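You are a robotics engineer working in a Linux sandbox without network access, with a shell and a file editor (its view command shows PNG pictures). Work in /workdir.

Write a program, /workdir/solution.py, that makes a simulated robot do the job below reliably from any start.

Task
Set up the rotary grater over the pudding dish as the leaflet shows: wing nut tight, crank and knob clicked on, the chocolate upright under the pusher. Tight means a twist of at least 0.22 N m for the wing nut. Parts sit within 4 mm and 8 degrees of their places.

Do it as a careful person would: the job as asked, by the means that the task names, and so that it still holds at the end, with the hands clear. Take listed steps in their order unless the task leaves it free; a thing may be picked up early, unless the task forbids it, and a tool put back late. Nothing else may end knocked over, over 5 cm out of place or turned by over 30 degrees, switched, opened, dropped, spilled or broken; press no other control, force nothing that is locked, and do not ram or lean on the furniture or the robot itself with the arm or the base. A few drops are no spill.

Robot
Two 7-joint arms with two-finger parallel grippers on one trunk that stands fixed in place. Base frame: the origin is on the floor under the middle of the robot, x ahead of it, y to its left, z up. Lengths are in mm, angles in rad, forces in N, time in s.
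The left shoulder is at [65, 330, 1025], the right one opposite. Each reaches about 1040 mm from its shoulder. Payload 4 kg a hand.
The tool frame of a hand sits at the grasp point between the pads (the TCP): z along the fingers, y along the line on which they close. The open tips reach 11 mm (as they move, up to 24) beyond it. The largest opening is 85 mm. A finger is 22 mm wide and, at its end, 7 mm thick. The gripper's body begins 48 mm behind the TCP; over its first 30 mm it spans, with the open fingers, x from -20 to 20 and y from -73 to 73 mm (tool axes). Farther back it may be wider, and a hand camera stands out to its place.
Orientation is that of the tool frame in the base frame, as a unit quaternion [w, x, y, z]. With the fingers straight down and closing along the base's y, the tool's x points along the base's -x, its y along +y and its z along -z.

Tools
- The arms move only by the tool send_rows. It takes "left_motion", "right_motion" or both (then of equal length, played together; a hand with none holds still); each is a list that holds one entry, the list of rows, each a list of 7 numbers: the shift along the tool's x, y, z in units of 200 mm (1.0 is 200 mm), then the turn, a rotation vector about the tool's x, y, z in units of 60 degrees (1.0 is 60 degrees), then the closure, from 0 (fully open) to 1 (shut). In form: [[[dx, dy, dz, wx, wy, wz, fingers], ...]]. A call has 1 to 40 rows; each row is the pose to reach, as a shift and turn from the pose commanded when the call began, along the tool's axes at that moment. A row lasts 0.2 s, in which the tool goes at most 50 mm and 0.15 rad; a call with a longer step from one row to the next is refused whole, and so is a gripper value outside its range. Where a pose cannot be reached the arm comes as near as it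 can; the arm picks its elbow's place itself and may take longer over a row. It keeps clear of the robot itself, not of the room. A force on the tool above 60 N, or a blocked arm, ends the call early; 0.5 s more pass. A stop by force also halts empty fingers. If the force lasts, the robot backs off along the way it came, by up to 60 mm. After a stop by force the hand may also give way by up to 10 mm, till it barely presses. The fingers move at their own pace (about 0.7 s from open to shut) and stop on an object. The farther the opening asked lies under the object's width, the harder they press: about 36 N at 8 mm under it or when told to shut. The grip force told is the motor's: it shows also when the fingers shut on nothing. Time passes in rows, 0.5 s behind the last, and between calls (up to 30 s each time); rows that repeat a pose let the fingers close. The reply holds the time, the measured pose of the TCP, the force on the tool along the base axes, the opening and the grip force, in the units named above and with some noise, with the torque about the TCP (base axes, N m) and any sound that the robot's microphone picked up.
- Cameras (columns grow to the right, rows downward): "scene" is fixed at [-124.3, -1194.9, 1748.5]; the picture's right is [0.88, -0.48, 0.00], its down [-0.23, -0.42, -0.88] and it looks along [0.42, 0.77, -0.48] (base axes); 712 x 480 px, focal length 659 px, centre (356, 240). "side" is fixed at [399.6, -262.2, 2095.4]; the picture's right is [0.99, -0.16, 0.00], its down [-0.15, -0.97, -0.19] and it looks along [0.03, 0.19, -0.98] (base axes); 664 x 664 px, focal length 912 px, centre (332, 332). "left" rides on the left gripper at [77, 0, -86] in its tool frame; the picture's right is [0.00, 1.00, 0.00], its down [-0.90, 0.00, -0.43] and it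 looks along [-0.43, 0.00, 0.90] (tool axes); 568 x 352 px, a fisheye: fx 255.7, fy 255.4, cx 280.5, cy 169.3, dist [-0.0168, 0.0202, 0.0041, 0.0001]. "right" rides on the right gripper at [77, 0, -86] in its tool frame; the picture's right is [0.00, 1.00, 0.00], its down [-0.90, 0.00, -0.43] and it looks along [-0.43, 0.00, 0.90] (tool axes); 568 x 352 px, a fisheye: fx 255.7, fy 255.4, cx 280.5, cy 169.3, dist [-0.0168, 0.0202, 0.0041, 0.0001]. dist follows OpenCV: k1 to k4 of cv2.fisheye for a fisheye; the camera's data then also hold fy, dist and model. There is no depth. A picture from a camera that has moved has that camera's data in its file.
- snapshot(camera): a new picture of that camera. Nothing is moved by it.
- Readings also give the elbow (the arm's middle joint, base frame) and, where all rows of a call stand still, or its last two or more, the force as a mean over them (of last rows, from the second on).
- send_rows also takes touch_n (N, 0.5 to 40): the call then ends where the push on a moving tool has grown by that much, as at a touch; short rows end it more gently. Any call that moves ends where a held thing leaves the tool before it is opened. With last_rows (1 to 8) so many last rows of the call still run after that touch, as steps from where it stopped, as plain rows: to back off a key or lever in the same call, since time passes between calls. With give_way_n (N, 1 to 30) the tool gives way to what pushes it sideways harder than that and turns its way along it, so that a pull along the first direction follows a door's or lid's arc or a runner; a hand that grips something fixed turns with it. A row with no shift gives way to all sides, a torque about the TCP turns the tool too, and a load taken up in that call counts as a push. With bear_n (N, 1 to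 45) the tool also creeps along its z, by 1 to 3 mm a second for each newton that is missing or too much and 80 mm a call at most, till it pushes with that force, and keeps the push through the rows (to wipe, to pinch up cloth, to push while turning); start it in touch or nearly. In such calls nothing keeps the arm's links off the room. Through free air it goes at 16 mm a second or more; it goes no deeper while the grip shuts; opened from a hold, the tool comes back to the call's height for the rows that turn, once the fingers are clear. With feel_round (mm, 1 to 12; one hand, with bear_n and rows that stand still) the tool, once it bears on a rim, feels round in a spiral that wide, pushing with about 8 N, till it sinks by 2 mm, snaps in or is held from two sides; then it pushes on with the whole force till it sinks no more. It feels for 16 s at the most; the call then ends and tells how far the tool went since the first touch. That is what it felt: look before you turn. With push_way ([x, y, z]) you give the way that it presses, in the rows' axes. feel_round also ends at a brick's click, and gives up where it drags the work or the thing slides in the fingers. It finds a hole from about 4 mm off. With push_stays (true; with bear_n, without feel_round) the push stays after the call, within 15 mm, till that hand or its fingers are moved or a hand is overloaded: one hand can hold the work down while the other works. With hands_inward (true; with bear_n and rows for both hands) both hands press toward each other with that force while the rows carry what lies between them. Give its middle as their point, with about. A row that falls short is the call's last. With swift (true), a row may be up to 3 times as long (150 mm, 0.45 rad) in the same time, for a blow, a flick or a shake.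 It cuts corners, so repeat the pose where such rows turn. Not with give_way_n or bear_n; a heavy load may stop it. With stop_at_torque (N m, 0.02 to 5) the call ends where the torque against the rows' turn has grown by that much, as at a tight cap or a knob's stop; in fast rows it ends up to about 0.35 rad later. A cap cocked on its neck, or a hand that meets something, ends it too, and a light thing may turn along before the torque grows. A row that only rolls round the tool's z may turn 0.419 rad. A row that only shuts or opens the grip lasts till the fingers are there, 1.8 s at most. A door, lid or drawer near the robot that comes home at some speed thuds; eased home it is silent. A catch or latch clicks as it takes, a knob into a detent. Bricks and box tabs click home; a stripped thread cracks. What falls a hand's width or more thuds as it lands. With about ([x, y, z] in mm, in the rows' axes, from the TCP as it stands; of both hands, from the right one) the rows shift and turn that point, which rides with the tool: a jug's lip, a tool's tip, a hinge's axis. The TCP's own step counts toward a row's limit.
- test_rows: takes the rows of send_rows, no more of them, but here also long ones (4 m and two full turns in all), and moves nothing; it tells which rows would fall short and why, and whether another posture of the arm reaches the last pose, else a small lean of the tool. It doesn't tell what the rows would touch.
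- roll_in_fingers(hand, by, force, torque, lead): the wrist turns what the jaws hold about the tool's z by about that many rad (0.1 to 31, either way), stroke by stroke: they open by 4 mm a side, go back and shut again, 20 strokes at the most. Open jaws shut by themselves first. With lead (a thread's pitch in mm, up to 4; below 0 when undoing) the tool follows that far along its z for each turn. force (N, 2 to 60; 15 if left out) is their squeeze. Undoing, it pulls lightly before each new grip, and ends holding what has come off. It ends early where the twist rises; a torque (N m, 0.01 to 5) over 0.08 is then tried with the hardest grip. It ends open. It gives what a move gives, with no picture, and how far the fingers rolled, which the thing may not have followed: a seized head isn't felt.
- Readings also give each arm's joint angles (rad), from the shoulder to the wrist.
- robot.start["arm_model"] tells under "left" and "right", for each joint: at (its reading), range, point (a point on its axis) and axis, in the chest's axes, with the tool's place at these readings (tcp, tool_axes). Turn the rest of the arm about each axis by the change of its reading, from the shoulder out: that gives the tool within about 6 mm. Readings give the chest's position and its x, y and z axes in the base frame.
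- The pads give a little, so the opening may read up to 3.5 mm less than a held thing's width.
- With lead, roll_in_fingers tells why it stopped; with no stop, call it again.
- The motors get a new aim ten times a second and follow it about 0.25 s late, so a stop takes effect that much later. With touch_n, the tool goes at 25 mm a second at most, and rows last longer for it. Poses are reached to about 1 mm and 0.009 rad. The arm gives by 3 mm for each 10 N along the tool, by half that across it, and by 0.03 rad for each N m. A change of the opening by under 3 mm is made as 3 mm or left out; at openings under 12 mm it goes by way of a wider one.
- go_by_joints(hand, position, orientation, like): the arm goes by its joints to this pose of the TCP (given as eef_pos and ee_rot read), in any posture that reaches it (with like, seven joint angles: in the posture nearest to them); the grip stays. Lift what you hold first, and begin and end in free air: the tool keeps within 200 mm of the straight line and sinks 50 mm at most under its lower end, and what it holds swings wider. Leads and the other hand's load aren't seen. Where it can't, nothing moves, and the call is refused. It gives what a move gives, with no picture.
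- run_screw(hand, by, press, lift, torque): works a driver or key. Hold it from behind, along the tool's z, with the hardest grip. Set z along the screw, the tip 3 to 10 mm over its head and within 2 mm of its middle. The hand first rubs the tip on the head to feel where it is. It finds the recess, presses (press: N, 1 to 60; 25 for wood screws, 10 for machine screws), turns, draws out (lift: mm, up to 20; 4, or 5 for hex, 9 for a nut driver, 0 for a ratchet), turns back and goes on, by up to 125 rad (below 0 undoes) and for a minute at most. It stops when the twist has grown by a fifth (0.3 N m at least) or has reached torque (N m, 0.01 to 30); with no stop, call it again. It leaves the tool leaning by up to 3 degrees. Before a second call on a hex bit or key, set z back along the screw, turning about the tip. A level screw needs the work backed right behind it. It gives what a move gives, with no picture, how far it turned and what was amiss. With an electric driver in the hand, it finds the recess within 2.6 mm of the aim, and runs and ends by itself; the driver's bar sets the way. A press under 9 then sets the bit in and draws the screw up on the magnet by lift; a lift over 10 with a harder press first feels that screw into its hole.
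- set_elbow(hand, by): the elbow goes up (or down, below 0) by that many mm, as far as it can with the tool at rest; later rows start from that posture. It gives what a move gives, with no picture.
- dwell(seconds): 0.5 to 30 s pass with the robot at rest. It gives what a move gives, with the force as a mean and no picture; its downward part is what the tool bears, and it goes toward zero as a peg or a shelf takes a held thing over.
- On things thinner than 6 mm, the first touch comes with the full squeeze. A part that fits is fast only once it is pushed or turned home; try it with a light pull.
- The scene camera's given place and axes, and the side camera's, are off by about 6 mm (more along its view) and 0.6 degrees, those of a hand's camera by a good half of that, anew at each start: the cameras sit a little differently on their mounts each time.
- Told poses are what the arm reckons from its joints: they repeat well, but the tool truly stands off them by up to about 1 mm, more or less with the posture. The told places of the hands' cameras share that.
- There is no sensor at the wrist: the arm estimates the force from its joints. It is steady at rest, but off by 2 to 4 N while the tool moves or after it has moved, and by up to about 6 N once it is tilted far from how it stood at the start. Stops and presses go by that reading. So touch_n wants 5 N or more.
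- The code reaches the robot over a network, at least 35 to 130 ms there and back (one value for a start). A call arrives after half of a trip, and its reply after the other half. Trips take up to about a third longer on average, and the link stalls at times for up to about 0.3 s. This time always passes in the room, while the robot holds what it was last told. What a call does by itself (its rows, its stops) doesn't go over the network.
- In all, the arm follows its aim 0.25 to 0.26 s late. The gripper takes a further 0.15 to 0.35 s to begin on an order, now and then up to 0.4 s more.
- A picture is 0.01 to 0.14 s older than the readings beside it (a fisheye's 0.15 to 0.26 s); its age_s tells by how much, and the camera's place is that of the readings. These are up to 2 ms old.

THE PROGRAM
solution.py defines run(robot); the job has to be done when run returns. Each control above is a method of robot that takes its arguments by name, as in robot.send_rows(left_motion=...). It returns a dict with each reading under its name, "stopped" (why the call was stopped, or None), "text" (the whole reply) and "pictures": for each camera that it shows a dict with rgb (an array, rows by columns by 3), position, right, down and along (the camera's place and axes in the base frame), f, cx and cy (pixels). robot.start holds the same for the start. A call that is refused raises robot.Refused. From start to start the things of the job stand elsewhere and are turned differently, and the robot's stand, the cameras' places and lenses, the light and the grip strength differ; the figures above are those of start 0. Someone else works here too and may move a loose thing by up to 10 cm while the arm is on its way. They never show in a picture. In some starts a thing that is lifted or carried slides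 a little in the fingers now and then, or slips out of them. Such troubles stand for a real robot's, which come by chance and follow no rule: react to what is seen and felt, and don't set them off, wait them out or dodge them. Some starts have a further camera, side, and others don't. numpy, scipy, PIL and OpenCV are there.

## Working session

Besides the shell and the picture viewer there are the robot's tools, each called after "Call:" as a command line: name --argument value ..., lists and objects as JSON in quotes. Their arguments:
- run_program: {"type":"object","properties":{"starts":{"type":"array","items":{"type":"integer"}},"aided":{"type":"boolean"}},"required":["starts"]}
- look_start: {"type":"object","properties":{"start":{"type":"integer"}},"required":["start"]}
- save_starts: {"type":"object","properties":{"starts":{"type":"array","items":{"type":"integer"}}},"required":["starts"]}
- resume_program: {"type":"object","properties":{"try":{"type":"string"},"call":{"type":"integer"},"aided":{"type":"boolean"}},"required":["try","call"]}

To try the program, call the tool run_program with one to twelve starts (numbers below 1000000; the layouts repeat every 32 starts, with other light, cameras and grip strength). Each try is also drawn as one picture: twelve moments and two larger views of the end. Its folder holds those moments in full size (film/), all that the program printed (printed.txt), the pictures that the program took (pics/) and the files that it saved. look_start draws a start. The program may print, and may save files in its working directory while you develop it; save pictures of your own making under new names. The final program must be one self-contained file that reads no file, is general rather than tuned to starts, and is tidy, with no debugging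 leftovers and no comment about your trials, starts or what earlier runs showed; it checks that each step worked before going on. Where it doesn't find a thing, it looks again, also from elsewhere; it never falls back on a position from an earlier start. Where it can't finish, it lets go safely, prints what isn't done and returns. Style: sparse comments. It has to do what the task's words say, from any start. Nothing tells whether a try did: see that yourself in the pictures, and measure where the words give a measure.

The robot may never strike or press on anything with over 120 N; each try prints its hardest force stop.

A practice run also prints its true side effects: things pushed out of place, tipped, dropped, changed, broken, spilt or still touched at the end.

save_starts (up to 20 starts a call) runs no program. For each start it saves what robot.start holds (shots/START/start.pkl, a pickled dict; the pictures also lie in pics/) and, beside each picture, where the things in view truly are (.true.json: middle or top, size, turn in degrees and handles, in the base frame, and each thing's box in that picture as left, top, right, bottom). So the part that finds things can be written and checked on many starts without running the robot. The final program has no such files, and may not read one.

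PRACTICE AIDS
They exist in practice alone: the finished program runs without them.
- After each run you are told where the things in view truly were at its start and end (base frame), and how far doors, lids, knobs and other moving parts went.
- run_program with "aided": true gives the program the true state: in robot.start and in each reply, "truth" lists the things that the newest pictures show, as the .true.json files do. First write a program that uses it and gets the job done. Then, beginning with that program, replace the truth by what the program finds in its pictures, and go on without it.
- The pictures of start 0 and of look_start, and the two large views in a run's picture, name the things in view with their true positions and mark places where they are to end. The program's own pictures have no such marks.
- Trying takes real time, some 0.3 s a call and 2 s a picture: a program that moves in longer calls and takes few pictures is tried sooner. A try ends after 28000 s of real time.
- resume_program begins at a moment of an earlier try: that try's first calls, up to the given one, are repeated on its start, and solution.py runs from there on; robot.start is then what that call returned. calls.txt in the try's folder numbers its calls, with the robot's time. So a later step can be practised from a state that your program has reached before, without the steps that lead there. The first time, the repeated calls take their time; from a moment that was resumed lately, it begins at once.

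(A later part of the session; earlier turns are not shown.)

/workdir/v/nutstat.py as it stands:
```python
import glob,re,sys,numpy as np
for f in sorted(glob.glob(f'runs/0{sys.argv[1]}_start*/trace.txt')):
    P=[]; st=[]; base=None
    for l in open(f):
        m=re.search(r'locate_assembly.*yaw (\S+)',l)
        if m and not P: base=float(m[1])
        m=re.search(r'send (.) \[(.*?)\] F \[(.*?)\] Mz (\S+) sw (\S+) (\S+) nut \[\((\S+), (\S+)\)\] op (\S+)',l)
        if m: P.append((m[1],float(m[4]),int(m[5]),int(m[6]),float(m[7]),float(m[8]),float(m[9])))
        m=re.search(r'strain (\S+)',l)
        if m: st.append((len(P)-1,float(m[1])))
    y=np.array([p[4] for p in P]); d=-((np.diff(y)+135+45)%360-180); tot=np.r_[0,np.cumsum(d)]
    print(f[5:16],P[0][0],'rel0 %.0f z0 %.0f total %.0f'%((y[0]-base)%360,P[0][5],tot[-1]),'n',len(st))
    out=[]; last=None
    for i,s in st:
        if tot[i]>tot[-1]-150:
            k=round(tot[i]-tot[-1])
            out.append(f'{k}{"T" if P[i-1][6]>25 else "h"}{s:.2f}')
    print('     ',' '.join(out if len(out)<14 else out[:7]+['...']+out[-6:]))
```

Call:
run_program --starts '[24,27,31,52,30,33,34,36,38,39,41,45]' --aided true

```text
start 24: the program ran to its end; ended at 1440 s after 777 calls; force stops 0; side effects: none; picture: runs/037_start24/film.png
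truly, at the start (base frame, mm): grater base middle [549.0, 68.0, 927.0], turned -90.0 degrees; grater housing middle [512.0, 248.0, 965.0], turned -83.0 degrees; thick washer middle [437.0, 171.0, 904.0], turned 41.0 degrees; pudding dish middle [695.0, 262.0, 918.0], turned 21.0 degrees; grater drum middle [719.0, 146.0, 929.0], turned -101.0 degrees; grater hopper middle [719.0, -72.0, 920.0], turned 1.0 degrees; chocolate chunk middle [612.0, -165.0, 915.0], turned -15.0 degrees; grater pusher middle [674.0, 37.0, 928.0], turned 38.0 degrees; wing nut middle [608.0, -105.0, 909.0], turned 0.0 degrees; grater crank middle [494.0, -71.0, 915.0], turned -18.0 degrees; crank knob middle [600.0, 198.0, 912.0], turned -73.0 degrees; small burner cap middle [619.0, -352.0, 931.0], turned -90.0 degrees; front left knob middle [493.0, -424.0, 921.0], turned to 0.0 degrees (shut 0.0, open 160.0); small burner crown middle [619.0, -352.0, 923.0], turned -90.0 degrees; pan support middle [619.0, -352.0, 931.0], turned -90.0 degrees; oven mode dial middle [385.0, -329.0, 808.0], turned to 0.0 degrees (shut 0.0, open 270.0)
truly, at the end (base frame, mm): grater base middle [549.0, 68.0, 927.0], turned -93.0 degrees; grater housing middle [542.0, 36.0, 983.0], turned -93.0 degrees; thick washer middle [505.0, 41.0, 929.0], turned -37.0 degrees; pudding dish middle [567.0, 105.0, 927.0], turned -123.0 degrees; grater drum middle [564.0, 36.0, 1007.0], turned -124.0 degrees; grater hopper middle [564.0, 37.0, 1057.0], turned 88.0 degrees; chocolate chunk middle [562.0, 37.0, 1045.0], turned -3.0 degrees; grater pusher middle [563.0, 38.0, 1088.0], turned 88.0 degrees; wing nut middle [506.0, 40.0, 942.0], turned -31.0 degrees; grater crank middle [562.0, -11.0, 983.0], turned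 -12.0 degrees; crank knob middle [563.0, -24.0, 956.0], turned 176.0 degrees; fridge door middle [361.0, 631.0, 1262.0], turned to 0.0 degrees (shut 0.0, open 112.0); oven mode dial middle [385.0, -329.0, 808.0], turned to 0.0 degrees (shut 0.0, open 270.0); front left knob middle [493.0, -424.0, 921.0], turned to 0.0 degrees (shut 0.0, open 160.0); back left knob middle [493.0, -477.0, 921.0], turned to 0.0 degrees (shut 0.0, open 160.0)
truly, parts that move: front left knob turns from 0 (shut) to 160 (open) degrees: 0 at the start, 0 to 0 on the way, 0 at the end; oven mode dial turns from 0 (shut) to 270 (open) degrees: 0 at the start, 0 to 0 on the way, 0 at the end; back left knob turns from 0 (shut) to 160 (open) degrees: 0 at the start, 0 to 0 on the way, 0 at the end; fridge door turns from 0 (shut) to 112 (open) degrees: 0 at the start, 0 to 0 on the way, 0 at the end; top left drawer unit drawer slides from 0 (shut) to 470 (open) mm: 0 at the start, 0 to 0 on the way, 0 at the end; second left drawer unit drawer slides from 0 (shut) to 470 (open) mm: 0 at the start, 0 to 0 on the way, 0 at the end
trying again: the wing nut doesn't get tight
the grater is set up
summary turns6.44 set_down:knob choc-0.2
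calls 774 real 1376 loose set()

start 27: the program ran to its end; ended at 1020 s after 510 calls; force stops 0; side effects: none; picture: runs/037_start27/film.png
truly, at the start (base frame, mm): grater base middle [549.0, 18.0, 927.0], turned -90.0 degrees; grater housing middle [486.0, 220.0, 965.0], turned 110.0 degrees; thick washer middle [422.0, 51.0, 904.0], turned 99.0 degrees; pudding dish middle [646.0, 215.0, 918.0], turned 154.0 degrees; grater drum middle [705.0, 92.0, 929.0], turned -82.0 degrees; grater hopper middle [670.0, -47.0, 920.0], turned -153.0 degrees; chocolate chunk middle [475.0, -136.0, 915.0], turned -172.0 degrees; grater pusher middle [446.0, -21.0, 928.0], turned 166.0 degrees; wing nut middle [494.0, 141.0, 909.0], turned 6.0 degrees; grater crank middle [643.0, -216.0, 915.0], turned -163.0 degrees; crank knob middle [580.0, -113.0, 912.0], turned 121.0 degrees; fridge door middle [361.0, 581.0, 1262.0], turned to 0.0 degrees (shut 0.0, open 112.0)
truly, at the end (base frame, mm): grater base middle [548.0, 18.0, 927.0], turned -90.0 degrees; grater housing middle [542.0, -15.0, 983.0], turned -89.0 degrees; thick washer middle [506.0, -12.0, 929.0], turned 49.0 degrees; pudding dish middle [564.0, 55.0, 927.0], turned 6.0 degrees; grater drum middle [564.0, -13.0, 1007.0], turned -179.0 degrees; grater hopper middle [563.0, -12.0, 1057.0], turned -90.0 degrees; chocolate chunk middle [565.0, -13.0, 1044.0], turned -180.0 degrees; grater pusher middle [565.0, -12.0, 1087.0], turned 90.0 degrees; wing nut middle [506.0, -12.0, 942.0], turned -23.0 degrees; grater crank middle [565.0, -61.0, 984.0], turned -3.0 degrees; crank knob middle [566.0, -73.0, 956.0], turned -179.0 degrees; fridge door middle [361.0, 581.0, 1262.0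], turned to 0.0 degrees (shut 0.0, open 112.0); oven mode dial middle [385.0, -379.0, 808.0], turned to 0.0 degrees (shut 0.0, open 270.0); front left knob middle [493.0, -474.0, 921.0], turned to 0.0 degrees (shut 0.0, open 160.0)
truly, parts that move: fridge door turns from 0 (shut) to 112 (open) degrees: 0 at the start, 0 to 0 on the way, 0 at the end; oven mode dial turns from 0 (shut) to 270 (open) degrees: 0 at the start, 0 to 0 on the way, 0 at the end; front left knob turns from 0 (shut) to 160 (open) degrees: 0 at the start, 0 to 0 on the way, 0 at the end; top left drawer unit drawer slides from 0 (shut) to 470 (open) mm: 0 at the start, 0 to 0 on the way, 0 at the end; back left knob turns from 0 (shut) to 160 (open) degrees: 0 at the start, 0 to 0 on the way, 0 at the end; second left drawer unit drawer slides from 0 (shut) to 470 (open) mm: 0 at the start, 0 to 0 on the way, 0 at the end
the grater is set up
summary turns6.22 choc0.5
calls 510 real 981 loose set()

start 31: the program ran to its end; ended at 1190 s after 596 calls; force stops 0; side effects: none; picture: runs/037_start31/film.png
truly, at the start (base frame, mm): grater base middle [536.0, 108.0, 927.0], turned 85.0 degrees; grater housing middle [475.0, 254.0, 965.0], turned -86.0 degrees; thick washer middle [506.0, -97.0, 904.0], turned -149.0 degrees; pudding dish middle [644.0, 250.0, 918.0], turned 86.0 degrees; grater drum middle [658.0, 107.0, 929.0], turned -91.0 degrees; grater hopper middle [461.0, -42.0, 920.0], turned -86.0 degrees; chocolate chunk middle [424.0, 103.0, 915.0], turned 71.0 degrees; grater pusher middle [664.0, -7.0, 928.0], turned 158.0 degrees; wing nut middle [559.0, -45.0, 909.0], turned 6.0 degrees; grater crank middle [590.0, -132.0, 915.0], turned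 75.0 degrees; crank knob middle [417.0, -108.0, 912.0], turned 164.0 degrees; front left knob middle [443.0, -424.0, 921.0], turned to 0.0 degrees (shut 0.0, open 160.0); small burner cap middle [569.0, -352.0, 931.0], turned -90.0 degrees; small burner crown middle [569.0, -352.0, 923.0], turned -90.0 degrees; pan support middle [569.0, -352.0, 931.0], turned -90.0 degrees; oven mode dial middle [335.0, -329.0, 808.0], turned to 0.0 degrees (shut 0.0, open 270.0)
truly, at the end (base frame, mm): grater base middle [520.0, 99.0, 927.0], turned -91.0 degrees; grater housing middle [513.0, 67.0, 983.0], turned -92.0 degrees; thick washer middle [477.0, 69.0, 929.0], turned 159.0 degrees; pudding dish middle [537.0, 136.0, 927.0], turned -33.0 degrees; grater drum middle [535.0, 67.0, 1007.0], turned -2.0 degrees; grater hopper middle [536.0, 69.0, 1057.0], turned -92.0 degrees; chocolate chunk middle [535.0, 69.0, 1045.0], turned 89.0 degrees; grater pusher middle [536.0, 68.0, 1088.0], turned 88.0 degrees; wing nut middle [477.0, 70.0, 942.0], turned -97.0 degrees; grater crank middle [533.0, 20.0, 984.0], turned -158.0 degrees; crank knob middle [532.0, 8.0, 956.0], turned 177.0 degrees; fridge door middle [311.0, 631.0, 1262.0], turned to 0.0 degrees (shut 0.0, open 112.0); oven mode dial middle [335.0, -329.0, 808.0], turned to 0.0 degrees (shut 0.0, open 270.0); front left knob middle [443.0, -424.0, 921.0], turned to 0.0 degrees (shut 0.0, open 160.0); back left knob middle [443.0, -477.0, 921.0], turned to 0.0 degrees (shut 0.0, open 160.0)
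truly, parts that move: front left knob turns from 0 (shut) to 160 (open) degrees: 0 at the start, 0 to 0 on the way, 0 at the end; oven mode dial turns from 0 (shut) to 270 (open) degrees: 0 at the start, 0 to 0 on the way, 0 at the end; back left knob turns from 0 (shut) to 160 (open) degrees: 0 at the start, 0 to 0 on the way, 0 at the end; top left drawer unit drawer slides from 0 (shut) to 470 (open) mm: 0 at the start, 0 to 0 on the way, 0 at the end; fridge door turns from 0 (shut) to 112 (open) degrees: 0 at the start, 0 to 0 on the way, 0 at the end; second left drawer unit drawer slides from 0 (shut) to 470 (open) mm: 0 at the start, 0 to 0 on the way, 0 at the end
the grater is set up
summary turn_base set_down:drum turn_base set_down:chocolate turn_base turns6.12 choc-0.2
calls 596 real 1092 loose set()

start 52: the program ran to its end; ended at 985 s after 505 calls; force stops 0; side effects: none; picture: runs/037_start52/film.png
truly, at the start (base frame, mm): grater base middle [551.0, 105.0, 927.0], turned -87.0 degrees; grater housing middle [553.0, 275.0, 965.0], turned -134.0 degrees; thick washer middle [440.0, 150.0, 904.0], turned 81.0 degrees; pudding dish middle [680.0, 308.0, 918.0], turned -95.0 degrees; grater drum middle [695.0, 199.0, 929.0], turned -85.0 degrees; grater hopper middle [482.0, -53.0, 920.0], turned -129.0 degrees; chocolate chunk middle [608.0, -128.0, 915.0], turned -54.0 degrees; grater pusher middle [702.0, -54.0, 928.0], turned 73.0 degrees; wing nut middle [580.0, -31.0, 909.0], turned -134.0 degrees; grater crank middle [671.0, 27.0, 915.0], turned 123.0 degrees; crank knob middle [447.0, 63.0, 912.0], turned -17.0 degrees; drum rest middle [694.0, 202.0, 906.0], turned -77.0 degrees; front left knob middle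 [493.0, -374.0, 921.0], turned to 0.0 degrees (shut 0.0, open 160.0); oven mode dial middle [385.0, -279.0, 808.0], turned to 0.0 degrees (shut 0.0, open 270.0); small burner cap middle [619.0, -302.0, 931.0], turned -90.0 degrees; small burner crown middle [619.0, -302.0, 923.0], turned -90.0 degrees
truly, at the end (base frame, mm): grater base middle [549.0, 105.0, 927.0], turned -88.0 degrees; grater housing middle [543.0, 73.0, 983.0], turned -88.0 degrees; thick washer middle [507.0, 74.0, 929.0], turned 74.0 degrees; pudding dish middle [563.0, 143.0, 927.0], turned 137.0 degrees; grater drum middle [565.0, 75.0, 1007.0], turned -87.0 degrees; grater hopper middle [565.0, 76.0, 1057.0], turned -88.0 degrees; chocolate chunk middle [567.0, 78.0, 1045.0], turned 2.0 degrees; grater pusher middle [566.0, 76.0, 1088.0], turned 92.0 degrees; wing nut middle [508.0, 74.0, 942.0], turned 37.0 degrees; grater crank middle [567.0, 28.0, 983.0], turned -11.0 degrees; crank knob middle [568.0, 15.0, 956.0], turned -179.0 degrees; oven mode dial middle [385.0, -279.0, 808.0], turned to 0.0 degrees (shut 0.0, open 270.0); front left knob middle [493.0, -374.0, 921.0], turned to 0.0 degrees (shut 0.0, open 160.0); back left knob middle [493.0, -427.0, 921.0], turned to 0.0 degrees (shut 0.0, open 160.0); fridge door middle [361.0, 681.0, 1262.0], turned to 0.0 degrees (shut 0.0, open 112.0)
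truly, parts that move: front left knob turns from 0 (shut) to 160 (open) degrees: 0 at the start, 0 to 0 on the way, 0 at the end; oven mode dial turns from 0 (shut) to 270 (open) degrees: 0 at the start, 0 to 0 on the way, 0 at the end; back left knob turns from 0 (shut) to 160 (open) degrees: 0 at the start, 0 to 0 on the way, 0 at the end; top left drawer unit drawer slides from 0 (shut) to 470 (open) mm: 0 at the start, 0 to 0 on the way, 0 at the end; fridge door turns from 0 (shut) to 112 (open) degrees: 0 at the start, 0 to 0 on the way, 0 at the end; second left drawer unit drawer slides from 0 (shut) to 470 (open) mm: 0 at the start, 0 to 0 on the way, 0 at the end
the grater is set up
summary turns6.18 choc-2.8
calls 505 real 951 loose set()

start 30: the program ran to its end; ended at 874 s after 407 calls; force stops 0; side effects: none; picture: runs/037_start30/film.png
truly, at the start (base frame, mm): grater base middle [498.0, 86.0, 927.0], turned -91.0 degrees; grater housing middle [536.0, 287.0, 965.0], turned -95.0 degrees; thick washer middle [401.0, 234.0, 904.0], turned 134.0 degrees; pudding dish middle [637.0, 300.0, 918.0], turned 101.0 degrees; grater drum middle [656.0, 202.0, 929.0], turned -97.0 degrees; grater hopper middle [647.0, 57.0, 920.0], turned 120.0 degrees; chocolate chunk middle [673.0, -47.0, 915.0], turned -8.0 degrees; grater pusher middle [450.0, -64.0, 928.0], turned 101.0 degrees; wing nut middle [381.0, 59.0, 909.0], turned -81.0 degrees; grater crank middle [610.0, -76.0, 915.0], turned 93.0 degrees; crank knob middle [433.0, 336.0, 912.0], turned 142.0 degrees; small burner cap middle [569.0, -302.0, 931.0], turned -90.0 degrees; drum rest middle [656.0, 205.0, 906.0], turned -89.0 degrees; small burner crown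 middle [569.0, -302.0, 923.0], turned -90.0 degrees; pan support middle [569.0, -302.0, 931.0], turned -90.0 degrees; front left knob middle [443.0, -374.0, 921.0], turned to 0.0 degrees (shut 0.0, open 160.0)
truly, at the end (base frame, mm): grater base middle [508.0, 87.0, 927.0], turned -92.0 degrees; grater housing middle [500.0, 55.0, 983.0], turned -92.0 degrees; thick washer middle [466.0, 59.0, 929.0], turned 80.0 degrees; pudding dish middle [637.0, 300.0, 918.0], turned 101.0 degrees; grater drum middle [656.0, 202.0, 929.0], turned -97.0 degrees; grater hopper middle [647.0, 57.0, 920.0], turned 120.0 degrees; chocolate chunk middle [673.0, -47.0, 915.0], turned -8.0 degrees; grater pusher middle [450.0, -64.0, 928.0], turned 101.0 degrees; wing nut middle [465.0, 58.0, 942.0], turned -165.0 degrees; grater crank middle [610.0, -76.0, 915.0], turned 93.0 degrees; crank knob middle [433.0, 336.0, 912.0], turned 142.0 degrees; front left knob middle [443.0, -374.0, 921.0], turned to 0.0 degrees (shut 0.0, open 160.0); oven mode dial middle [335.0, -279.0, 808.0], turned to 0.0 degrees (shut 0.0, open 270.0); back left knob middle [443.0, -427.0, 921.0], turned to 0.0 degrees (shut 0.0, open 160.0); fridge door middle [311.0, 681.0, 1262.0], turned to 0.0 degrees (shut 0.0, open 112.0)
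truly, parts that move: front left knob turns from 0 (shut) to 160 (open) degrees: 0 at the start, 0 to 0 on the way, 0 at the end; oven mode dial turns from 0 (shut) to 270 (open) degrees: 0 at the start, 0 to 0 on the way, 0 at the end; back left knob turns from 0 (shut) to 160 (open) degrees: 0 at the start, 0 to 0 on the way, 0 at the end; fridge door turns from 0 (shut) to 112 (open) degrees: 0 at the start, 0 to 0 on the way, 0 at the end; top left drawer unit drawer slides from 0 (shut) to 470 (open) mm: 0 at the start, 0 to 0 on the way, 0 at the end; second left drawer unit drawer slides from 0 (shut) to 470 (open) mm: 0 at the start, 0 to 0 on the way, 0 at the end
trying again: the wing nut isn't on its stud
trying again: the wing nut isn't on its stud
trying again: the wing nut isn't on its stud
giving up: can't find the nut
not done: the nut isn't mounted; the dish isn't mounted; the drum isn't mounted; the crank isn't mounted; the knob isn't mounted; the hopper isn't mounted; the chocolate isn't mounted; the pusher isn't mounted; the wing nut isn't tight
summary find_missing
calls 407 real 881 loose {'drum', 'crank', 'knob', 'hopper', 'nut', 'pusher', 'dish', 'chocolate'}

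start 33: the program ran to its end; ended at 1056 s after 542 calls; force stops 0; side effects: none; picture: runs/037_start33/film.png
truly, at the start (base frame, mm): grater base middle [531.0, -82.0, 927.0], turned -91.0 degrees; grater housing middle [563.0, 81.0, 965.0], turned 48.0 degrees; thick washer middle [477.0, -281.0, 904.0], turned -147.0 degrees; pudding dish middle [702.0, 102.0, 918.0], turned -101.0 degrees; grater drum middle [664.0, -49.0, 929.0], turned -90.0 degrees; grater hopper middle [645.0, -147.0, 920.0], turned 70.0 degrees; chocolate chunk middle [674.0, -219.0, 915.0], turned -178.0 degrees; grater pusher middle [728.0, -201.0, 928.0], turned 89.0 degrees; wing nut middle [471.0, 58.0, 909.0], turned 73.0 degrees; grater crank middle [584.0, -249.0, 915.0], turned 64.0 degrees; crank knob middle [422.0, -60.0, 912.0], turned 93.0 degrees; fridge door middle [361.0, 481.0, 1262.0], turned to 0.0 degrees (shut 0.0, open 112.0)
truly, at the end (base frame, mm): grater base middle [529.0, -82.0, 927.0], turned -92.0 degrees; grater housing middle [523.0, -114.0, 983.0], turned -92.0 degrees; thick washer middle [486.0, -111.0, 929.0], turned -133.0 degrees; pudding dish middle [546.0, -45.0, 927.0], turned 129.0 degrees; grater drum middle [545.0, -113.0, 1007.0], turned 179.0 degrees; grater hopper middle [544.0, -112.0, 1057.0], turned 89.0 degrees; chocolate chunk middle [542.0, -113.0, 1045.0], turned 179.0 degrees; grater pusher middle [543.0, -113.0, 1088.0], turned 89.0 degrees; wing nut middle [486.0, -111.0, 942.0], turned -14.0 degrees; grater crank middle [542.0, -161.0, 983.0], turned -177.0 degrees; crank knob middle [541.0, -173.0, 956.0], turned 178.0 degrees; fridge door middle [361.0, 481.0, 1262.0], turned to 0.0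 degrees (shut 0.0, open 112.0)
truly, parts that move: fridge door turns from 0 (shut) to 112 (open) degrees: 0 at the start, 0 to 0 on the way, 0 at the end; top left drawer unit drawer slides from 0 (shut) to 470 (open) mm: 0 at the start, 0 to 0 on the way, 0 at the end; front left knob turns from 0 (shut) to 160 (open) degrees: 0 at the start, 0 to 0 on the way, 0 at the end; second left drawer unit drawer slides from 0 (shut) to 470 (open) mm: 0 at the start, 0 to 0 on the way, 0 at the end; oven mode dial turns from 0 (shut) to 270 (open) degrees: 0 at the start, 0 to 0 on the way, 0 at the end; back left knob turns from 0 (shut) to 160 (open) degrees: 0 at the start, 0 to 0 on the way, 0 at the end
the grater is set up
summary set_down:hopper turns6.19 choc-1.0
calls 542 real 991 loose set()

start 34: the program ran to its end; ended at 979 s after 523 calls; force stops 0; side effects: none; picture: runs/037_start34/film.png
truly, at the start (base frame, mm): grater base middle [549.0, 18.0, 927.0], turned -90.0 degrees; grater housing middle [498.0, 187.0, 965.0], turned 140.0 degrees; thick washer middle [434.0, -8.0, 904.0], turned -149.0 degrees; pudding dish middle [606.0, 202.0, 918.0], turned -70.0 degrees; grater drum middle [692.0, 93.0, 929.0], turned -112.0 degrees; grater hopper middle [709.0, -66.0, 920.0], turned 108.0 degrees; chocolate chunk middle [675.0, 0.0, 915.0], turned 171.0 degrees; grater pusher middle [710.0, -169.0, 928.0], turned -167.0 degrees; wing nut middle [639.0, -97.0, 909.0], turned 87.0 degrees; grater crank middle [560.0, -171.0, 915.0], turned 49.0 degrees; crank knob middle [439.0, -96.0, 912.0], turned -74.0 degrees; drum rest middle [693.0, 95.0, 906.0], turned -103.0 degrees
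truly, at the end (base frame, mm): grater base middle [548.0, 17.0, 927.0], turned -90.0 degrees; grater housing middle [542.0, -15.0, 983.0], turned -90.0 degrees; thick washer middle [506.0, -12.0, 929.0], turned -156.0 degrees; pudding dish middle [564.0, 55.0, 927.0], turned 156.0 degrees; grater drum middle [564.0, -13.0, 1007.0], turned -180.0 degrees; grater hopper middle [565.0, -13.0, 1057.0], turned 90.0 degrees; chocolate chunk middle [565.0, -11.0, 1045.0], turned 177.0 degrees; grater pusher middle [566.0, -12.0, 1088.0], turned -90.0 degrees; wing nut middle [506.0, -13.0, 942.0], turned 54.0 degrees; grater crank middle [563.0, -61.0, 984.0], turned -172.0 degrees; crank knob middle [563.0, -73.0, 956.0], turned 179.0 degrees; fridge door middle [361.0, 581.0, 1262.0], turned to 0.0 degrees (shut 0.0, open 112.0); oven mode dial middle [385.0, -379.0, 808.0], turned to 0.0 degrees (shut 0.0, open 270.0); front left knob middle [493.0, -474.0, 921.0], turned to 0.0 degrees (shut 0.0, open 160.0)
truly, parts that move: oven mode dial turns from 0 (shut) to 270 (open) degrees: 0 at the start, 0 to 0 on the way, 0 at the end; front left knob turns from 0 (shut) to 160 (open) degrees: 0 at the start, 0 to 0 on the way, 0 at the end; top left drawer unit drawer slides from 0 (shut) to 470 (open) mm: 0 at the start, 0 to 0 on the way, 0 at the end; fridge door turns from 0 (shut) to 112 (open) degrees: 0 at the start, 0 to 0 on the way, 0 at the end; second left drawer unit drawer slides from 0 (shut) to 470 (open) mm: 0 at the start, 0 to 0 on the way, 0 at the end; back left knob turns from 0 (shut) to 160 (open) degrees: 0 at the start, 0 to 0 on the way, 0 at the end
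the grater is set up
summary turns6.17 choc-2.8
calls 523 real 967 loose set()

start 36: the program ran to its end; ended at 1108 s after 564 calls; force stops 0; side effects: none; picture: runs/037_start36/film.png
truly, at the start (base frame, mm): grater base middle [586.0, 7.0, 927.0], turned -98.0 degrees; grater housing middle [604.0, 189.0, 965.0], turned -2.0 degrees; thick washer middle [478.0, -79.0, 904.0], turned 97.0 degrees; pudding dish middle [714.0, 199.0, 918.0], turned -100.0 degrees; grater drum middle [727.0, 54.0, 929.0], turned -104.0 degrees; grater hopper middle [761.0, -135.0, 920.0], turned -9.0 degrees; chocolate chunk middle [513.0, 144.0, 915.0], turned -143.0 degrees; grater pusher middle [607.0, -208.0, 928.0], turned 109.0 degrees; wing nut middle [534.0, -147.0, 909.0], turned -62.0 degrees; grater crank middle [702.0, -216.0, 915.0], turned -42.0 degrees; crank knob middle [653.0, -144.0, 912.0], turned -75.0 degrees; oven mode dial middle [435.0, -379.0, 808.0], turned to 0.0 degrees (shut 0.0, open 270.0); front left knob middle [543.0, -474.0, 921.0], turned to 0.0 degrees (shut 0.0, open 160.0); small burner cap middle [669.0, -402.0, 931.0], turned -90.0 degrees; small burner crown middle [669.0, -402.0, 923.0], turned -90.0 degrees; pan support middle [669.0, -402.0, 931.0], turned -90.0 degrees
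truly, at the end (base frame, mm): grater base middle [585.0, 7.0, 927.0], turned -99.0 degrees; grater housing middle [574.0, -24.0, 983.0], turned -100.0 degrees; thick washer middle [540.0, -16.0, 929.0], turned 22.0 degrees; pudding dish middle [607.0, 42.0, 927.0], turned 120.0 degrees; grater drum middle [596.0, -26.0, 1007.0], turned 170.0 degrees; grater hopper middle [596.0, -25.0, 1057.0], turned 81.0 degrees; chocolate chunk middle [596.0, -25.0, 1044.0], turned 171.0 degrees; grater pusher middle [595.0, -25.0, 1087.0], turned 80.0 degrees; wing nut middle [539.0, -16.0, 942.0], turned -178.0 degrees; grater crank middle [588.0, -73.0, 983.0], turned -13.0 degrees; crank knob middle [586.0, -85.0, 956.0], turned 170.0 degrees; fridge door middle [411.0, 581.0, 1262.0], turned to 0.0 degrees (shut 0.0, open 112.0)
truly, parts that move: oven mode dial turns from 0 (shut) to 270 (open) degrees: 0 at the start, 0 to 0 on the way, 0 at the end; front left knob turns from 0 (shut) to 160 (open) degrees: 0 at the start, 0 to 0 on the way, 0 at the end; fridge door turns from 0 (shut) to 112 (open) degrees: 0 at the start, 0 to 0 on the way, 0 at the end; top left drawer unit drawer slides from 0 (shut) to 470 (open) mm: 0 at the start, 0 to 0 on the way, 0 at the end; back left knob turns from 0 (shut) to 160 (open) degrees: 0 at the start, 0 to 0 on the way, 0 at the end; second left drawer unit drawer slides from 0 (shut) to 470 (open) mm: 0 at the start, 0 to 0 on the way, 0 at the end
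trying again: the crank has slipped out of the fingers
the grater is set up
summary turns6.26 find_missing set_down:knob choc-0.2
calls 564 real 1076 loose set()

start 38: the program ran to its end; ended at 1026 s after 535 calls; force stops 0; side effects: none; picture: runs/037_start38/film.png
truly, at the start (base frame, mm): grater base middle [629.0, 56.0, 927.0], turned -87.0 degrees; grater housing middle [544.0, 227.0, 965.0], turned 20.0 degrees; thick washer middle [496.0, 124.0, 904.0], turned 143.0 degrees; pudding dish middle [719.0, 252.0, 918.0], turned -114.0 degrees; grater drum middle [768.0, 137.0, 929.0], turned -90.0 degrees; grater hopper middle [745.0, -9.0, 920.0], turned 6.0 degrees; chocolate chunk middle [509.0, -80.0, 915.0], turned -177.0 degrees; grater pusher middle [520.0, 55.0, 928.0], turned 53.0 degrees; wing nut middle [640.0, 237.0, 909.0], turned -25.0 degrees; grater crank middle [671.0, -143.0, 915.0], turned 88.0 degrees; crank knob middle [560.0, -75.0, 912.0], turned 90.0 degrees; fridge door middle [411.0, 631.0, 1262.0], turned to 0.0 degrees (shut 0.0, open 112.0); oven mode dial middle [435.0, -329.0, 808.0], turned to 0.0 degrees (shut 0.0, open 270.0)
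truly, at the end (base frame, mm): grater base middle [627.0, 56.0, 927.0], turned -88.0 degrees; grater housing middle [622.0, 23.0, 983.0], turned -87.0 degrees; thick washer middle [587.0, 24.0, 929.0], turned 34.0 degrees; pudding dish middle [642.0, 94.0, 927.0], turned 154.0 degrees; grater drum middle [644.0, 25.0, 1007.0], turned -177.0 degrees; grater hopper middle [645.0, 27.0, 1057.0], turned -87.0 degrees; chocolate chunk middle [646.0, 28.0, 1044.0], turned -177.0 degrees; grater pusher middle [646.0, 27.0, 1087.0], turned 93.0 degrees; wing nut middle [587.0, 24.0, 942.0], turned -131.0 degrees; grater crank middle [646.0, -22.0, 984.0], turned -88.0 degrees; crank knob middle [647.0, -34.0, 956.0], turned -177.0 degrees; fridge door middle [411.0, 631.0, 1262.0], turned to 0.0 degrees (shut 0.0, open 112.0); oven mode dial middle [435.0, -329.0, 808.0], turned to 0.0 degrees (shut 0.0, open 270.0)
truly, parts that move: fridge door turns from 0 (shut) to 112 (open) degrees: 0 at the start, 0 to 0 on the way, 0 at the end; oven mode dial turns from 0 (shut) to 270 (open) degrees: 0 at the start, 0 to 0 on the way, 0 at the end; top left drawer unit drawer slides from 0 (shut) to 470 (open) mm: 0 at the start, 0 to 0 on the way, 0 at the end; front left knob turns from 0 (shut) to 160 (open) degrees: 0 at the start, 0 to 0 on the way, 0 at the end; back left knob turns from 0 (shut) to 160 (open) degrees: 0 at the start, 0 to 0 on the way, 0 at the end; second left drawer unit drawer slides from 0 (shut) to 470 (open) mm: 0 at the start, 0 to 0 on the way, 0 at the end
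the grater is set up
summary set_down:hopper turns6.15 choc-0.8
calls 535 real 979 loose set()

start 39: the program ran to its end; ended at 1148 s after 606 calls; force stops 0; side effects: none; picture: runs/037_start39/film.png
truly, at the start (base frame, mm): grater base middle [536.0, 57.0, 927.0], turned -84.0 degrees; grater housing middle [561.0, 246.0, 965.0], turned 72.0 degrees; thick washer middle [418.0, 14.0, 904.0], turned -152.0 degrees; pudding dish middle [678.0, 249.0, 918.0], turned -95.0 degrees; grater drum middle [687.0, 137.0, 929.0], turned -87.0 degrees; grater hopper middle [663.0, -107.0, 920.0], turned -106.0 degrees; chocolate chunk middle [649.0, -28.0, 915.0], turned 9.0 degrees; grater pusher middle [701.0, -40.0, 928.0], turned 138.0 degrees; wing nut middle [658.0, 25.0, 909.0], turned -156.0 degrees; grater crank middle [541.0, -107.0, 915.0], turned -142.0 degrees; crank knob middle [552.0, -173.0, 912.0], turned 86.0 degrees; oven mode dial middle [385.0, -329.0, 808.0], turned to 0.0 degrees (shut 0.0, open 270.0); front left knob middle [493.0, -424.0, 921.0], turned to 0.0 degrees (shut 0.0, open 160.0); small burner cap middle [619.0, -352.0, 931.0], turned -90.0 degrees; small burner crown middle [619.0, -352.0, 923.0], turned -90.0 degrees; pan support middle [619.0, -352.0, 931.0], turned -90.0 degrees
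truly, at the end (base frame, mm): grater base middle [535.0, 56.0, 927.0], turned -84.0 degrees; grater housing middle [532.0, 24.0, 983.0], turned -84.0 degrees; thick washer middle [496.0, 22.0, 929.0], turned -149.0 degrees; pudding dish middle [547.0, 95.0, 927.0], turned 139.0 degrees; grater drum middle [554.0, 28.0, 1007.0], turned 0.0 degrees; grater hopper middle [554.0, 29.0, 1057.0], turned -84.0 degrees; chocolate chunk middle [552.0, 29.0, 1045.0], turned 3.0 degrees; grater pusher middle [554.0, 30.0, 1088.0], turned 96.0 degrees; wing nut middle [497.0, 22.0, 942.0], turned 51.0 degrees; grater crank middle [560.0, -19.0, 983.0], turned 1.0 degrees; crank knob middle [562.0, -31.0, 956.0], turned 2.0 degrees; fridge door middle [361.0, 631.0, 1262.0], turned to 0.0 degrees (shut 0.0, open 112.0); oven mode dial middle [385.0, -329.0, 808.0], turned to 0.0 degrees (shut 0.0, open 270.0); front left knob middle [493.0, -424.0, 921.0], turned to 0.0 degrees (shut 0.0, open 160.0); back left knob middle [493.0, -477.0, 921.0], turned to 0.0 degrees (shut 0.0, open 160.0)
truly, parts that move: oven mode dial turns from 0 (shut) to 270 (open) degrees: 0 at the start, 0 to 0 on the way, 0 at the end; front left knob turns from 0 (shut) to 160 (open) degrees: 0 at the start, 0 to 0 on the way, 0 at the end; back left knob turns from 0 (shut) to 160 (open) degrees: 0 at the start, 0 to 0 on the way, 0 at the end; top left drawer unit drawer slides from 0 (shut) to 470 (open) mm: 0 at the start, 0 to 0 on the way, 0 at the end; fridge door turns from 0 (shut) to 112 (open) degrees: 0 at the start, 0 to 0 on the way, 0 at the end; second left drawer unit drawer slides from 0 (shut) to 470 (open) mm: 0 at the start, 0 to 0 on the way, 0 at the end
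trying again: the crank can't be seen where expected
trying again: the knob has slipped out of the fingers
the grater is set up
summary set_down:chocolate turns6.15 find_missing find_missing choc-1.2
calls 606 real 1089 loose set()

start 41: the program ran to its end; ended at 1163 s after 633 calls; force stops 0; side effects: none; picture: runs/037_start41/film.png
truly, at the start (base frame, mm): grater base middle [520.0, -47.0, 927.0], turned -88.0 degrees; grater housing middle [450.0, 159.0, 965.0], turned -90.0 degrees; thick washer middle [432.0, 75.0, 904.0], turned 27.0 degrees; pudding dish middle [630.0, 164.0, 918.0], turned -178.0 degrees; grater drum middle [645.0, 59.0, 929.0], turned -102.0 degrees; grater hopper middle [409.0, -179.0, 920.0], turned 169.0 degrees; chocolate chunk middle [669.0, -80.0, 915.0], turned -85.0 degrees; grater pusher middle [626.0, -174.0, 928.0], turned 109.0 degrees; wing nut middle [527.0, -244.0, 909.0], turned -107.0 degrees; grater crank middle [597.0, -247.0, 915.0], turned -140.0 degrees; crank knob middle [493.0, -189.0, 918.0], turned -101.0 degrees; fridge door middle [311.0, 531.0, 1262.0], turned to 0.0 degrees (shut 0.0, open 112.0); drum rest middle [645.0, 62.0, 906.0], turned -93.0 degrees
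truly, at the end (base frame, mm): grater base middle [519.0, -48.0, 927.0], turned -88.0 degrees; grater housing middle [513.0, -81.0, 983.0], turned -88.0 degrees; thick washer middle [477.0, -80.0, 929.0], turned 11.0 degrees; pudding dish middle [533.0, -10.0, 927.0], turned 43.0 degrees; grater drum middle [535.0, -79.0, 1007.0], turned 1.0 degrees; grater hopper middle [535.0, -77.0, 1057.0], turned 92.0 degrees; chocolate chunk middle [536.0, -76.0, 1045.0], turned -88.0 degrees; grater pusher middle [534.0, -76.0, 1088.0], turned 92.0 degrees; wing nut middle [478.0, -80.0, 942.0], turned -144.0 degrees; grater crank middle [538.0, -126.0, 984.0], turned -7.0 degrees; crank knob middle [540.0, -138.0, 956.0], turned -178.0 degrees; fridge door middle [311.0, 531.0, 1262.0], turned to 0.0 degrees (shut 0.0, open 112.0); oven mode dial middle [335.0, -429.0, 808.0], turned to 0.0 degrees (shut 0.0, open 270.0); front left knob middle [443.0, -524.0, 921.0], turned to 0.0 degrees (shut 0.0, open 160.0)
truly, parts that move: fridge door turns from 0 (shut) to 112 (open) degrees: 0 at the start, 0 to 0 on the way, 0 at the end; oven mode dial turns from 0 (shut) to 270 (open) degrees: 0 at the start, 0 to 0 on the way, 0 at the end; front left knob turns from 0 (shut) to 160 (open) degrees: 0 at the start, 0 to 0 on the way, 0 at the end; top left drawer unit drawer slides from 0 (shut) to 470 (open) mm: 0 at the start, 0 to 0 on the way, 0 at the end; second left drawer unit drawer slides from 0 (shut) to 470 (open) mm: 0 at the start, 0 to 0 on the way, 0 at the end; back left knob turns from 0 (shut) to 160 (open) degrees: 0 at the start, 0 to 0 on the way, 0 at the end
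the grater is set up
summary turns6.18 choc3.2 set_down:hopper set_down:chocolate choc-1.5
calls 633 real 1078 loose set()

start 45: the program ran to its end; ended at 876 s after 449 calls; force stops 0; side effects: none; picture: runs/037_start45/film.png
truly, at the start (base frame, mm): grater base middle [499.0, 18.0, 927.0], turned -90.0 degrees; grater housing middle [474.0, 184.0, 965.0], turned -146.0 degrees; thick washer middle [615.0, 1.0, 904.0], turned 94.0 degrees; pudding dish middle [635.0, 208.0, 918.0], turned -90.0 degrees; grater drum middle [612.0, 106.0, 929.0], turned -103.0 degrees; grater hopper middle [558.0, -125.0, 920.0], turned 176.0 degrees; chocolate chunk middle [681.0, 135.0, 915.0], turned 13.0 degrees; grater pusher middle [656.0, -119.0, 928.0], turned 114.0 degrees; wing nut middle [557.0, 223.0, 909.0], turned -97.0 degrees; grater crank middle [464.0, -190.0, 915.0], turned 90.0 degrees; crank knob middle [513.0, -209.0, 912.0], turned 137.0 degrees; small burner cap middle [569.0, -402.0, 931.0], turned -90.0 degrees; small burner crown middle [569.0, -402.0, 923.0], turned -90.0 degrees; pan support middle [569.0, -402.0, 931.0], turned -90.0 degrees; drum rest middle [612.0, 109.0, 906.0], turned -95.0 degrees; front left knob middle [443.0, -474.0, 921.0], turned to 0.0 degrees (shut 0.0, open 160.0)
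truly, at the end (base frame, mm): grater base middle [485.0, 12.0, 927.0], turned -91.0 degrees; grater housing middle [478.0, -20.0, 983.0], turned -91.0 degrees; thick washer middle [442.0, -17.0, 929.0], turned -72.0 degrees; pudding dish middle [635.0, 208.0, 918.0], turned -90.0 degrees; grater drum middle [401.0, 190.0, 924.0], turned 161.0 degrees; grater hopper middle [558.0, -125.0, 920.0], turned 176.0 degrees; chocolate chunk middle [681.0, 135.0, 915.0], turned 13.0 degrees; grater pusher middle [656.0, -119.0, 928.0], turned 114.0 degrees; wing nut middle [442.0, -17.0, 944.0], turned -162.0 degrees; grater crank middle [464.0, -190.0, 915.0], turned 90.0 degrees; crank knob middle [513.0, -209.0, 912.0], turned 137.0 degrees; fridge door middle [311.0, 581.0, 1262.0], turned to 0.0 degrees (shut 0.0, open 112.0); oven mode dial middle [335.0, -379.0, 808.0], turned to 0.0 degrees (shut 0.0, open 270.0); front left knob middle [443.0, -474.0, 921.0], turned to 0.0 degrees (shut 0.0, open 160.0); back left knob middle [443.0, -527.0, 921.0], turned to 0.0 degrees (shut 0.0, open 160.0)
truly, parts that move: front left knob turns from 0 (shut) to 160 (open) degrees: 0 at the start, 0 to 0 on the way, 0 at the end; oven mode dial turns from 0 (shut) to 270 (open) degrees: 0 at the start, 0 to 0 on the way, 0 at the end; fridge door turns from 0 (shut) to 112 (open) degrees: 0 at the start, 0 to 0 on the way, 0 at the end; back left knob turns from 0 (shut) to 160 (open) degrees: 0 at the start, 0 to 0 on the way, 0 at the end; top left drawer unit drawer slides from 0 (shut) to 470 (open) mm: 0 at the start, 0 to 0 on the way, 0 at the end; second left drawer unit drawer slides from 0 (shut) to 470 (open) mm: 0 at the start, 0 to 0 on the way, 0 at the end
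trying again: the wing nut isn't on its stud
giving up: can't find the nut
not done: the nut isn't mounted; the dish isn't mounted; the drum isn't mounted; the crank isn't mounted; the knob isn't mounted; the hopper isn't mounted; the chocolate isn't mounted; the pusher isn't mounted; the wing nut isn't tight
summary set_down:drum find_missing
calls 449 real 880 loose {'crank', 'pusher', 'knob', 'chocolate', 'nut', 'dish', 'drum', 'hopper'}
```

```bash
cd /workdir && ./py v/nutstat.py 37; grep -n -v "  \. \|strain" runs/037_start30/trace.txt | sed -n '/tighten/,$p' | cut -c1-200 | head -60
```

```text
037_start24 r rel0 135 z0 948 total 2237 n 53
      -140T-0.08 1h0.81 2h0.38 2T0.28 2T0.16 2T-0.13 2T-0.35 ... -2T-0.42 -2T-0.30 -2T-0.12 -3T-0.22 -2h0.73 0h0.89
037_start27 r rel0 135 z0 948 total 2228 n 21
      -141T-0.11 -2h1.07 0h0.49
037_start30 r rel0 0 z0 948 total 2234 n 31
      -127h-0.02 -120T0.06 -95T0.02 -41h0.07 2h-0.02 1h-0.11 1h-0.18 2h0.14 1h0.15 0h0.40 0h0.31
037_start31 r rel0 45 z0 948 total 2211 n 22
      -59h-0.01 -37T0.12 -8T0.57 0T0.66
037_start33 r rel0 136 z0 948 total 2219 n 23
      -131T-0.00 -1h0.83 0h0.69
037_start34 r rel0 194 z0 948 total 2210 n 22
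      -88h-0.04 -64T0.09 -3h0.68 0h0.55
037_start36 r rel0 359 z0 948 total 2240 n 26
      -133h0.04 -111T-0.06 -26h0.64 -24h0.40 -14h0.69 -13h0.36 -4h0.94 0h1.03
037_start38 r rel0 0 z0 948 total 2205 n 23
      -98h0.02 -73T-0.04 -2h0.50 0h0.50
037_start39 r rel0 179 z0 948 total 2204 n 24
      -97h-0.01 -74T-0.08 -2h0.45 0h0.60
037_start41 r rel0 0 z0 948 total 2216 n 24
      -109h0.02 -86T0.13 -2h0.61 0h0.47
037_start45 r rel0 298 z0 948 total 1450 n 46
      -101h0.08 -14h-0.10 -13h0.05 -12h-0.03 -7h0.10 2h0.06 14h0.04 ... 24h0.08 23h-0.08 23h0.04 23h-0.04 22h-0.00 22h-0.00
037_start52 r rel0 179 z0 948 total 2215 n 23
      -108h0.05 -84T0.00 -2h0.62 0h0.56
144:[119 276s]   tighten
145:[119 276s]    nut_postures
146:[119 277s]    nut_postures -> right  
152:[126 284s]    locate_assembly base M(0.86,274.3770811562273)  moved [ 0.2 -0.4  0. ] 0.2deg err [-0.6 -0.1  0.5] tilt 0 yaw -91.0
153:[126 284s]    locate_wings nut M(0.85,69.0)  moved [0. 0. 0.] 0.0deg err [-0.1 -0.3  0. ] tilt 0 yaw -91.0
338:[281 658s]   !! tighten Trouble("the wing nut isn't on its stud")
339:[281 658s]  recover
342:[283 661s]  step
345:[287 666s]   sits nut M(0.43,74.0)  moved [3.1 2.3 0.1] 6.7deg err [-10.1  -1.3   6. ] tilt 0 yaw -166.0
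346:[287 666s]  step
347:[287 666s]   tighten
348:[287 666s]    nut_postures
349:[287 666s]    nut_postures -> right  
354:[293 672s]    locate_assembly base M(0.34,273.65284425720085)  moved [0. 0. 0.] 0.0deg err [-10.6  -1.1   0.5] tilt 0 yaw -92.0
355:[293 672s]    locate_wings nut M(0.39,71.0)  moved [0. 0. 0.] 0.0deg err [-10.1  -1.3   6. ] tilt 0 yaw -166.0
368:[304 688s]   !! tighten Trouble("the wing nut isn't on its stud")
369:[304 688s]  recover
372:[306 691s]  step
375:[310 695s]   sits nut M(0.41,69.0)  moved [ 2.8  2.7 -0.3] 2.1deg err [-10.1  -1.3   6. ] tilt 0 yaw -166.0
376:[310 695s]  step
377:[310 695s]   tighten
378:[310 695s]    nut_postures
379:[310 696s]    nut_postures -> right  
382:[314 698s]    locate_assembly base M(0.34,271.1853059898047)  moved [0. 0. 0.] 0.0deg err [-10.6  -1.1   0.5] tilt 0 yaw -92.0
383:[314 699s]    locate_wings nut M(0.38,71.0)  moved [0. 0. 0.] 0.0deg err [-10.1  -1.3   6. ] tilt 0 yaw -166.0
395:[324 713s]   !! tighten Trouble("the wing nut isn't on its stud")
396:[324 713s]  recover
399:[326 716s]  step
402:[330 720s]   sits nut M(0.34,69.0)  moved [2.9 2.5 0. ] 0.8deg err [-10.1  -1.3   6. ] tilt 0 yaw -165.0
403:[330 720s]   find_missing
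410:[342 731s]    recognise  base housing drum dish hopper crank pusher chocolate knob washer nut False
411:[342 732s]       missing {'nut'}
412:[342 732s]    recognise  base housing drum dish hopper crank pusher chocolate knob washer nut True
413:[342 735s]       missing {'nut'}
414:[342 735s]    recognise  base housing drum dish hopper crank pusher chocolate knob washer nut True
415:[342 737s]       missing {'nut'}
426:[358 755s]    recognise  base housing drum dish hopper crank pusher chocolate knob washer nut False
427:[358 758s]       missing {'nut'}
428:[358 758s]    recognise  base housing drum dish hopper crank pusher chocolate knob washer nut True
429:[358 764s]       missing {'nut'}
430:[358 764s]    recognise  base housing drum dish hopper crank pusher chocolate knob washer nut True
431:[358 775s]       missing {'nut'}
444:[382 807s]    recognise  base housing drum dish hopper crank pusher chocolate knob washer nut False
445:[382 811s]       missing {'nut'}
446:[382 811s]    recognise  base housing drum dish hopper crank pusher chocolate knob washer nut True
447:[382 818s]       missing {'nut'}
448:[382 818s]    recognise  base housing drum dish hopper crank pusher chocolate knob washer nut True
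449:[382 825s]       missing {'nut'}
461:[405 858s]    recognise  base housing drum dish hopper crank pusher chocolate knob washer nut False
462:[405 862s]       missing {'nut'}
463:[405 862s]    recognise  base housing drum dish hopper crank pusher chocolate knob washer nut True
464:[405 867s]       missing {'nut'}
465:[405 867s]    recognise  base housing drum dish hopper crank pusher chocolate knob washer nut True
466:[405 873s]       missing {'nut'}
467:[405 873s]  !! step Lost("can't find the nut")
468:[405 873s]  finish
469:[405 873s]   recover
470:[405 873s]   recover
473:[407 881s]  END 874.3 loose {'drum', 'crank', 'knob', 'hopper', 'nut', 'pusher', 'dish', 'chocolate'}
```

```bash
cd /workdir && grep -n -v "  \. \|strain" runs/037_start45/trace.txt | sed -n '/tighten/,$p' | cut -c1-200 | head -30;  grep -n -v "  \. \|strain" runs/037_start24/trace.txt | sed -n '/tighten/,$p' | cut -c1-200 | head -14
```

```text
187:[155 329s]   tighten
188:[155 329s]    nut_postures
189:[155 329s]    nut_postures -> right  
198:[165 344s]    locate_assembly base M(0.83,292.84363966086187)  moved [0.3 0.5 0. ] 0.0deg err [ 0.  -0.   0.4] tilt 0 yaw -90.0
199:[165 344s]    locate_wings nut M(0.78,71.0)  moved [0. 0. 0.] 0.0deg err [-0.3  0.4 -0. ] tilt 0 yaw -152.0
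433:[352 689s]   !! tighten Trouble("the wing nut isn't on its stud")
434:[352 689s]  recover
438:[355 694s]  step
444:[362 702s]   sits nut M(0.24,68.0)  moved [ 4.1 -0.2  0.4] 6.3deg err [14.7  5.4  4. ] tilt 0 yaw -162.0
445:[362 702s]   find_missing
454:[376 715s]    recognise  base housing drum dish hopper crank pusher chocolate knob washer nut False
455:[376 717s]       missing {'nut'}
456:[376 717s]    recognise  base housing drum dish hopper crank pusher chocolate knob washer nut True
457:[376 721s]       missing {'nut'}
458:[376 721s]    recognise  base housing drum dish hopper crank pusher chocolate knob washer nut True
459:[376 723s]       missing {'nut'}
471:[393 743s]    recognise  base housing drum dish hopper crank pusher chocolate knob washer nut False
472:[393 745s]       missing {'nut'}
473:[393 745s]    recognise  base housing drum dish hopper crank pusher chocolate knob washer nut True
474:[393 748s]       missing {'nut'}
475:[393 748s]    recognise  base housing drum dish hopper crank pusher chocolate knob washer nut True
476:[393 753s]       missing {'nut'}
488:[416 781s]    recognise  base housing drum dish hopper crank pusher chocolate knob washer nut False
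489:[416 786s]       found nut [434.4 -10.7 907.3] [ 0. -0.  1.] err [ -7.6   6.3 -34.6] tilt 0 yaw -162.0
490:[416 786s]       missing set()
494:[421 794s]    locate nut M(0.38,42.0) False moved [0. 0. 0.] 0.0deg err [ -7.6   6.3 -34.6] tilt 0 yaw -162.0
495:[421 794s]    recognise  base housing drum dish hopper crank pusher chocolate knob washer nut True
496:[421 808s]       missing {'nut'}
497:[421 808s]    recognise  base housing drum dish hopper crank pusher chocolate knob washer nut True
498:[421 821s]       missing {'nut'}
161:[133 315s]   tighten
162:[133 315s]    nut_postures
163:[133 316s]    nut_postures -> right  
174:[145 331s]    locate_assembly base M(0.69,269.73991484761245)  moved [0.6 1.4 0. ] 0.2deg err [0.5 0.2 0.4] tilt 0 yaw -90.0
175:[145 331s]    locate_wings nut M(0.69,67.0)  moved [0. 0. 0.] 0.0deg err [ 0.3  0.5 -0. ] tilt 0 yaw 45.0
540:[458 931s]   !! tighten Trouble("the wing nut doesn't get tight")
541:[458 931s]  recover
542:[458 931s]  step
543:[458 931s]   tighten
544:[458 931s]    nut_postures
545:[458 932s]    nut_postures -> right  
550:[464 938s]    locate_assembly base M(0.63,279.02639685201586)  moved [-0.9  0.3 -0. ] 2.0deg err [0.6 0.6 0.4] tilt 0 yaw -92.0
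551:[464 938s]    locate_wings nut M(0.72,64.0)  moved [0.  0.1 0.1] 58.5deg err [ 0.4  0.4 -0.1] tilt 0 yaw -29.0
567:[477 956s]  step
```

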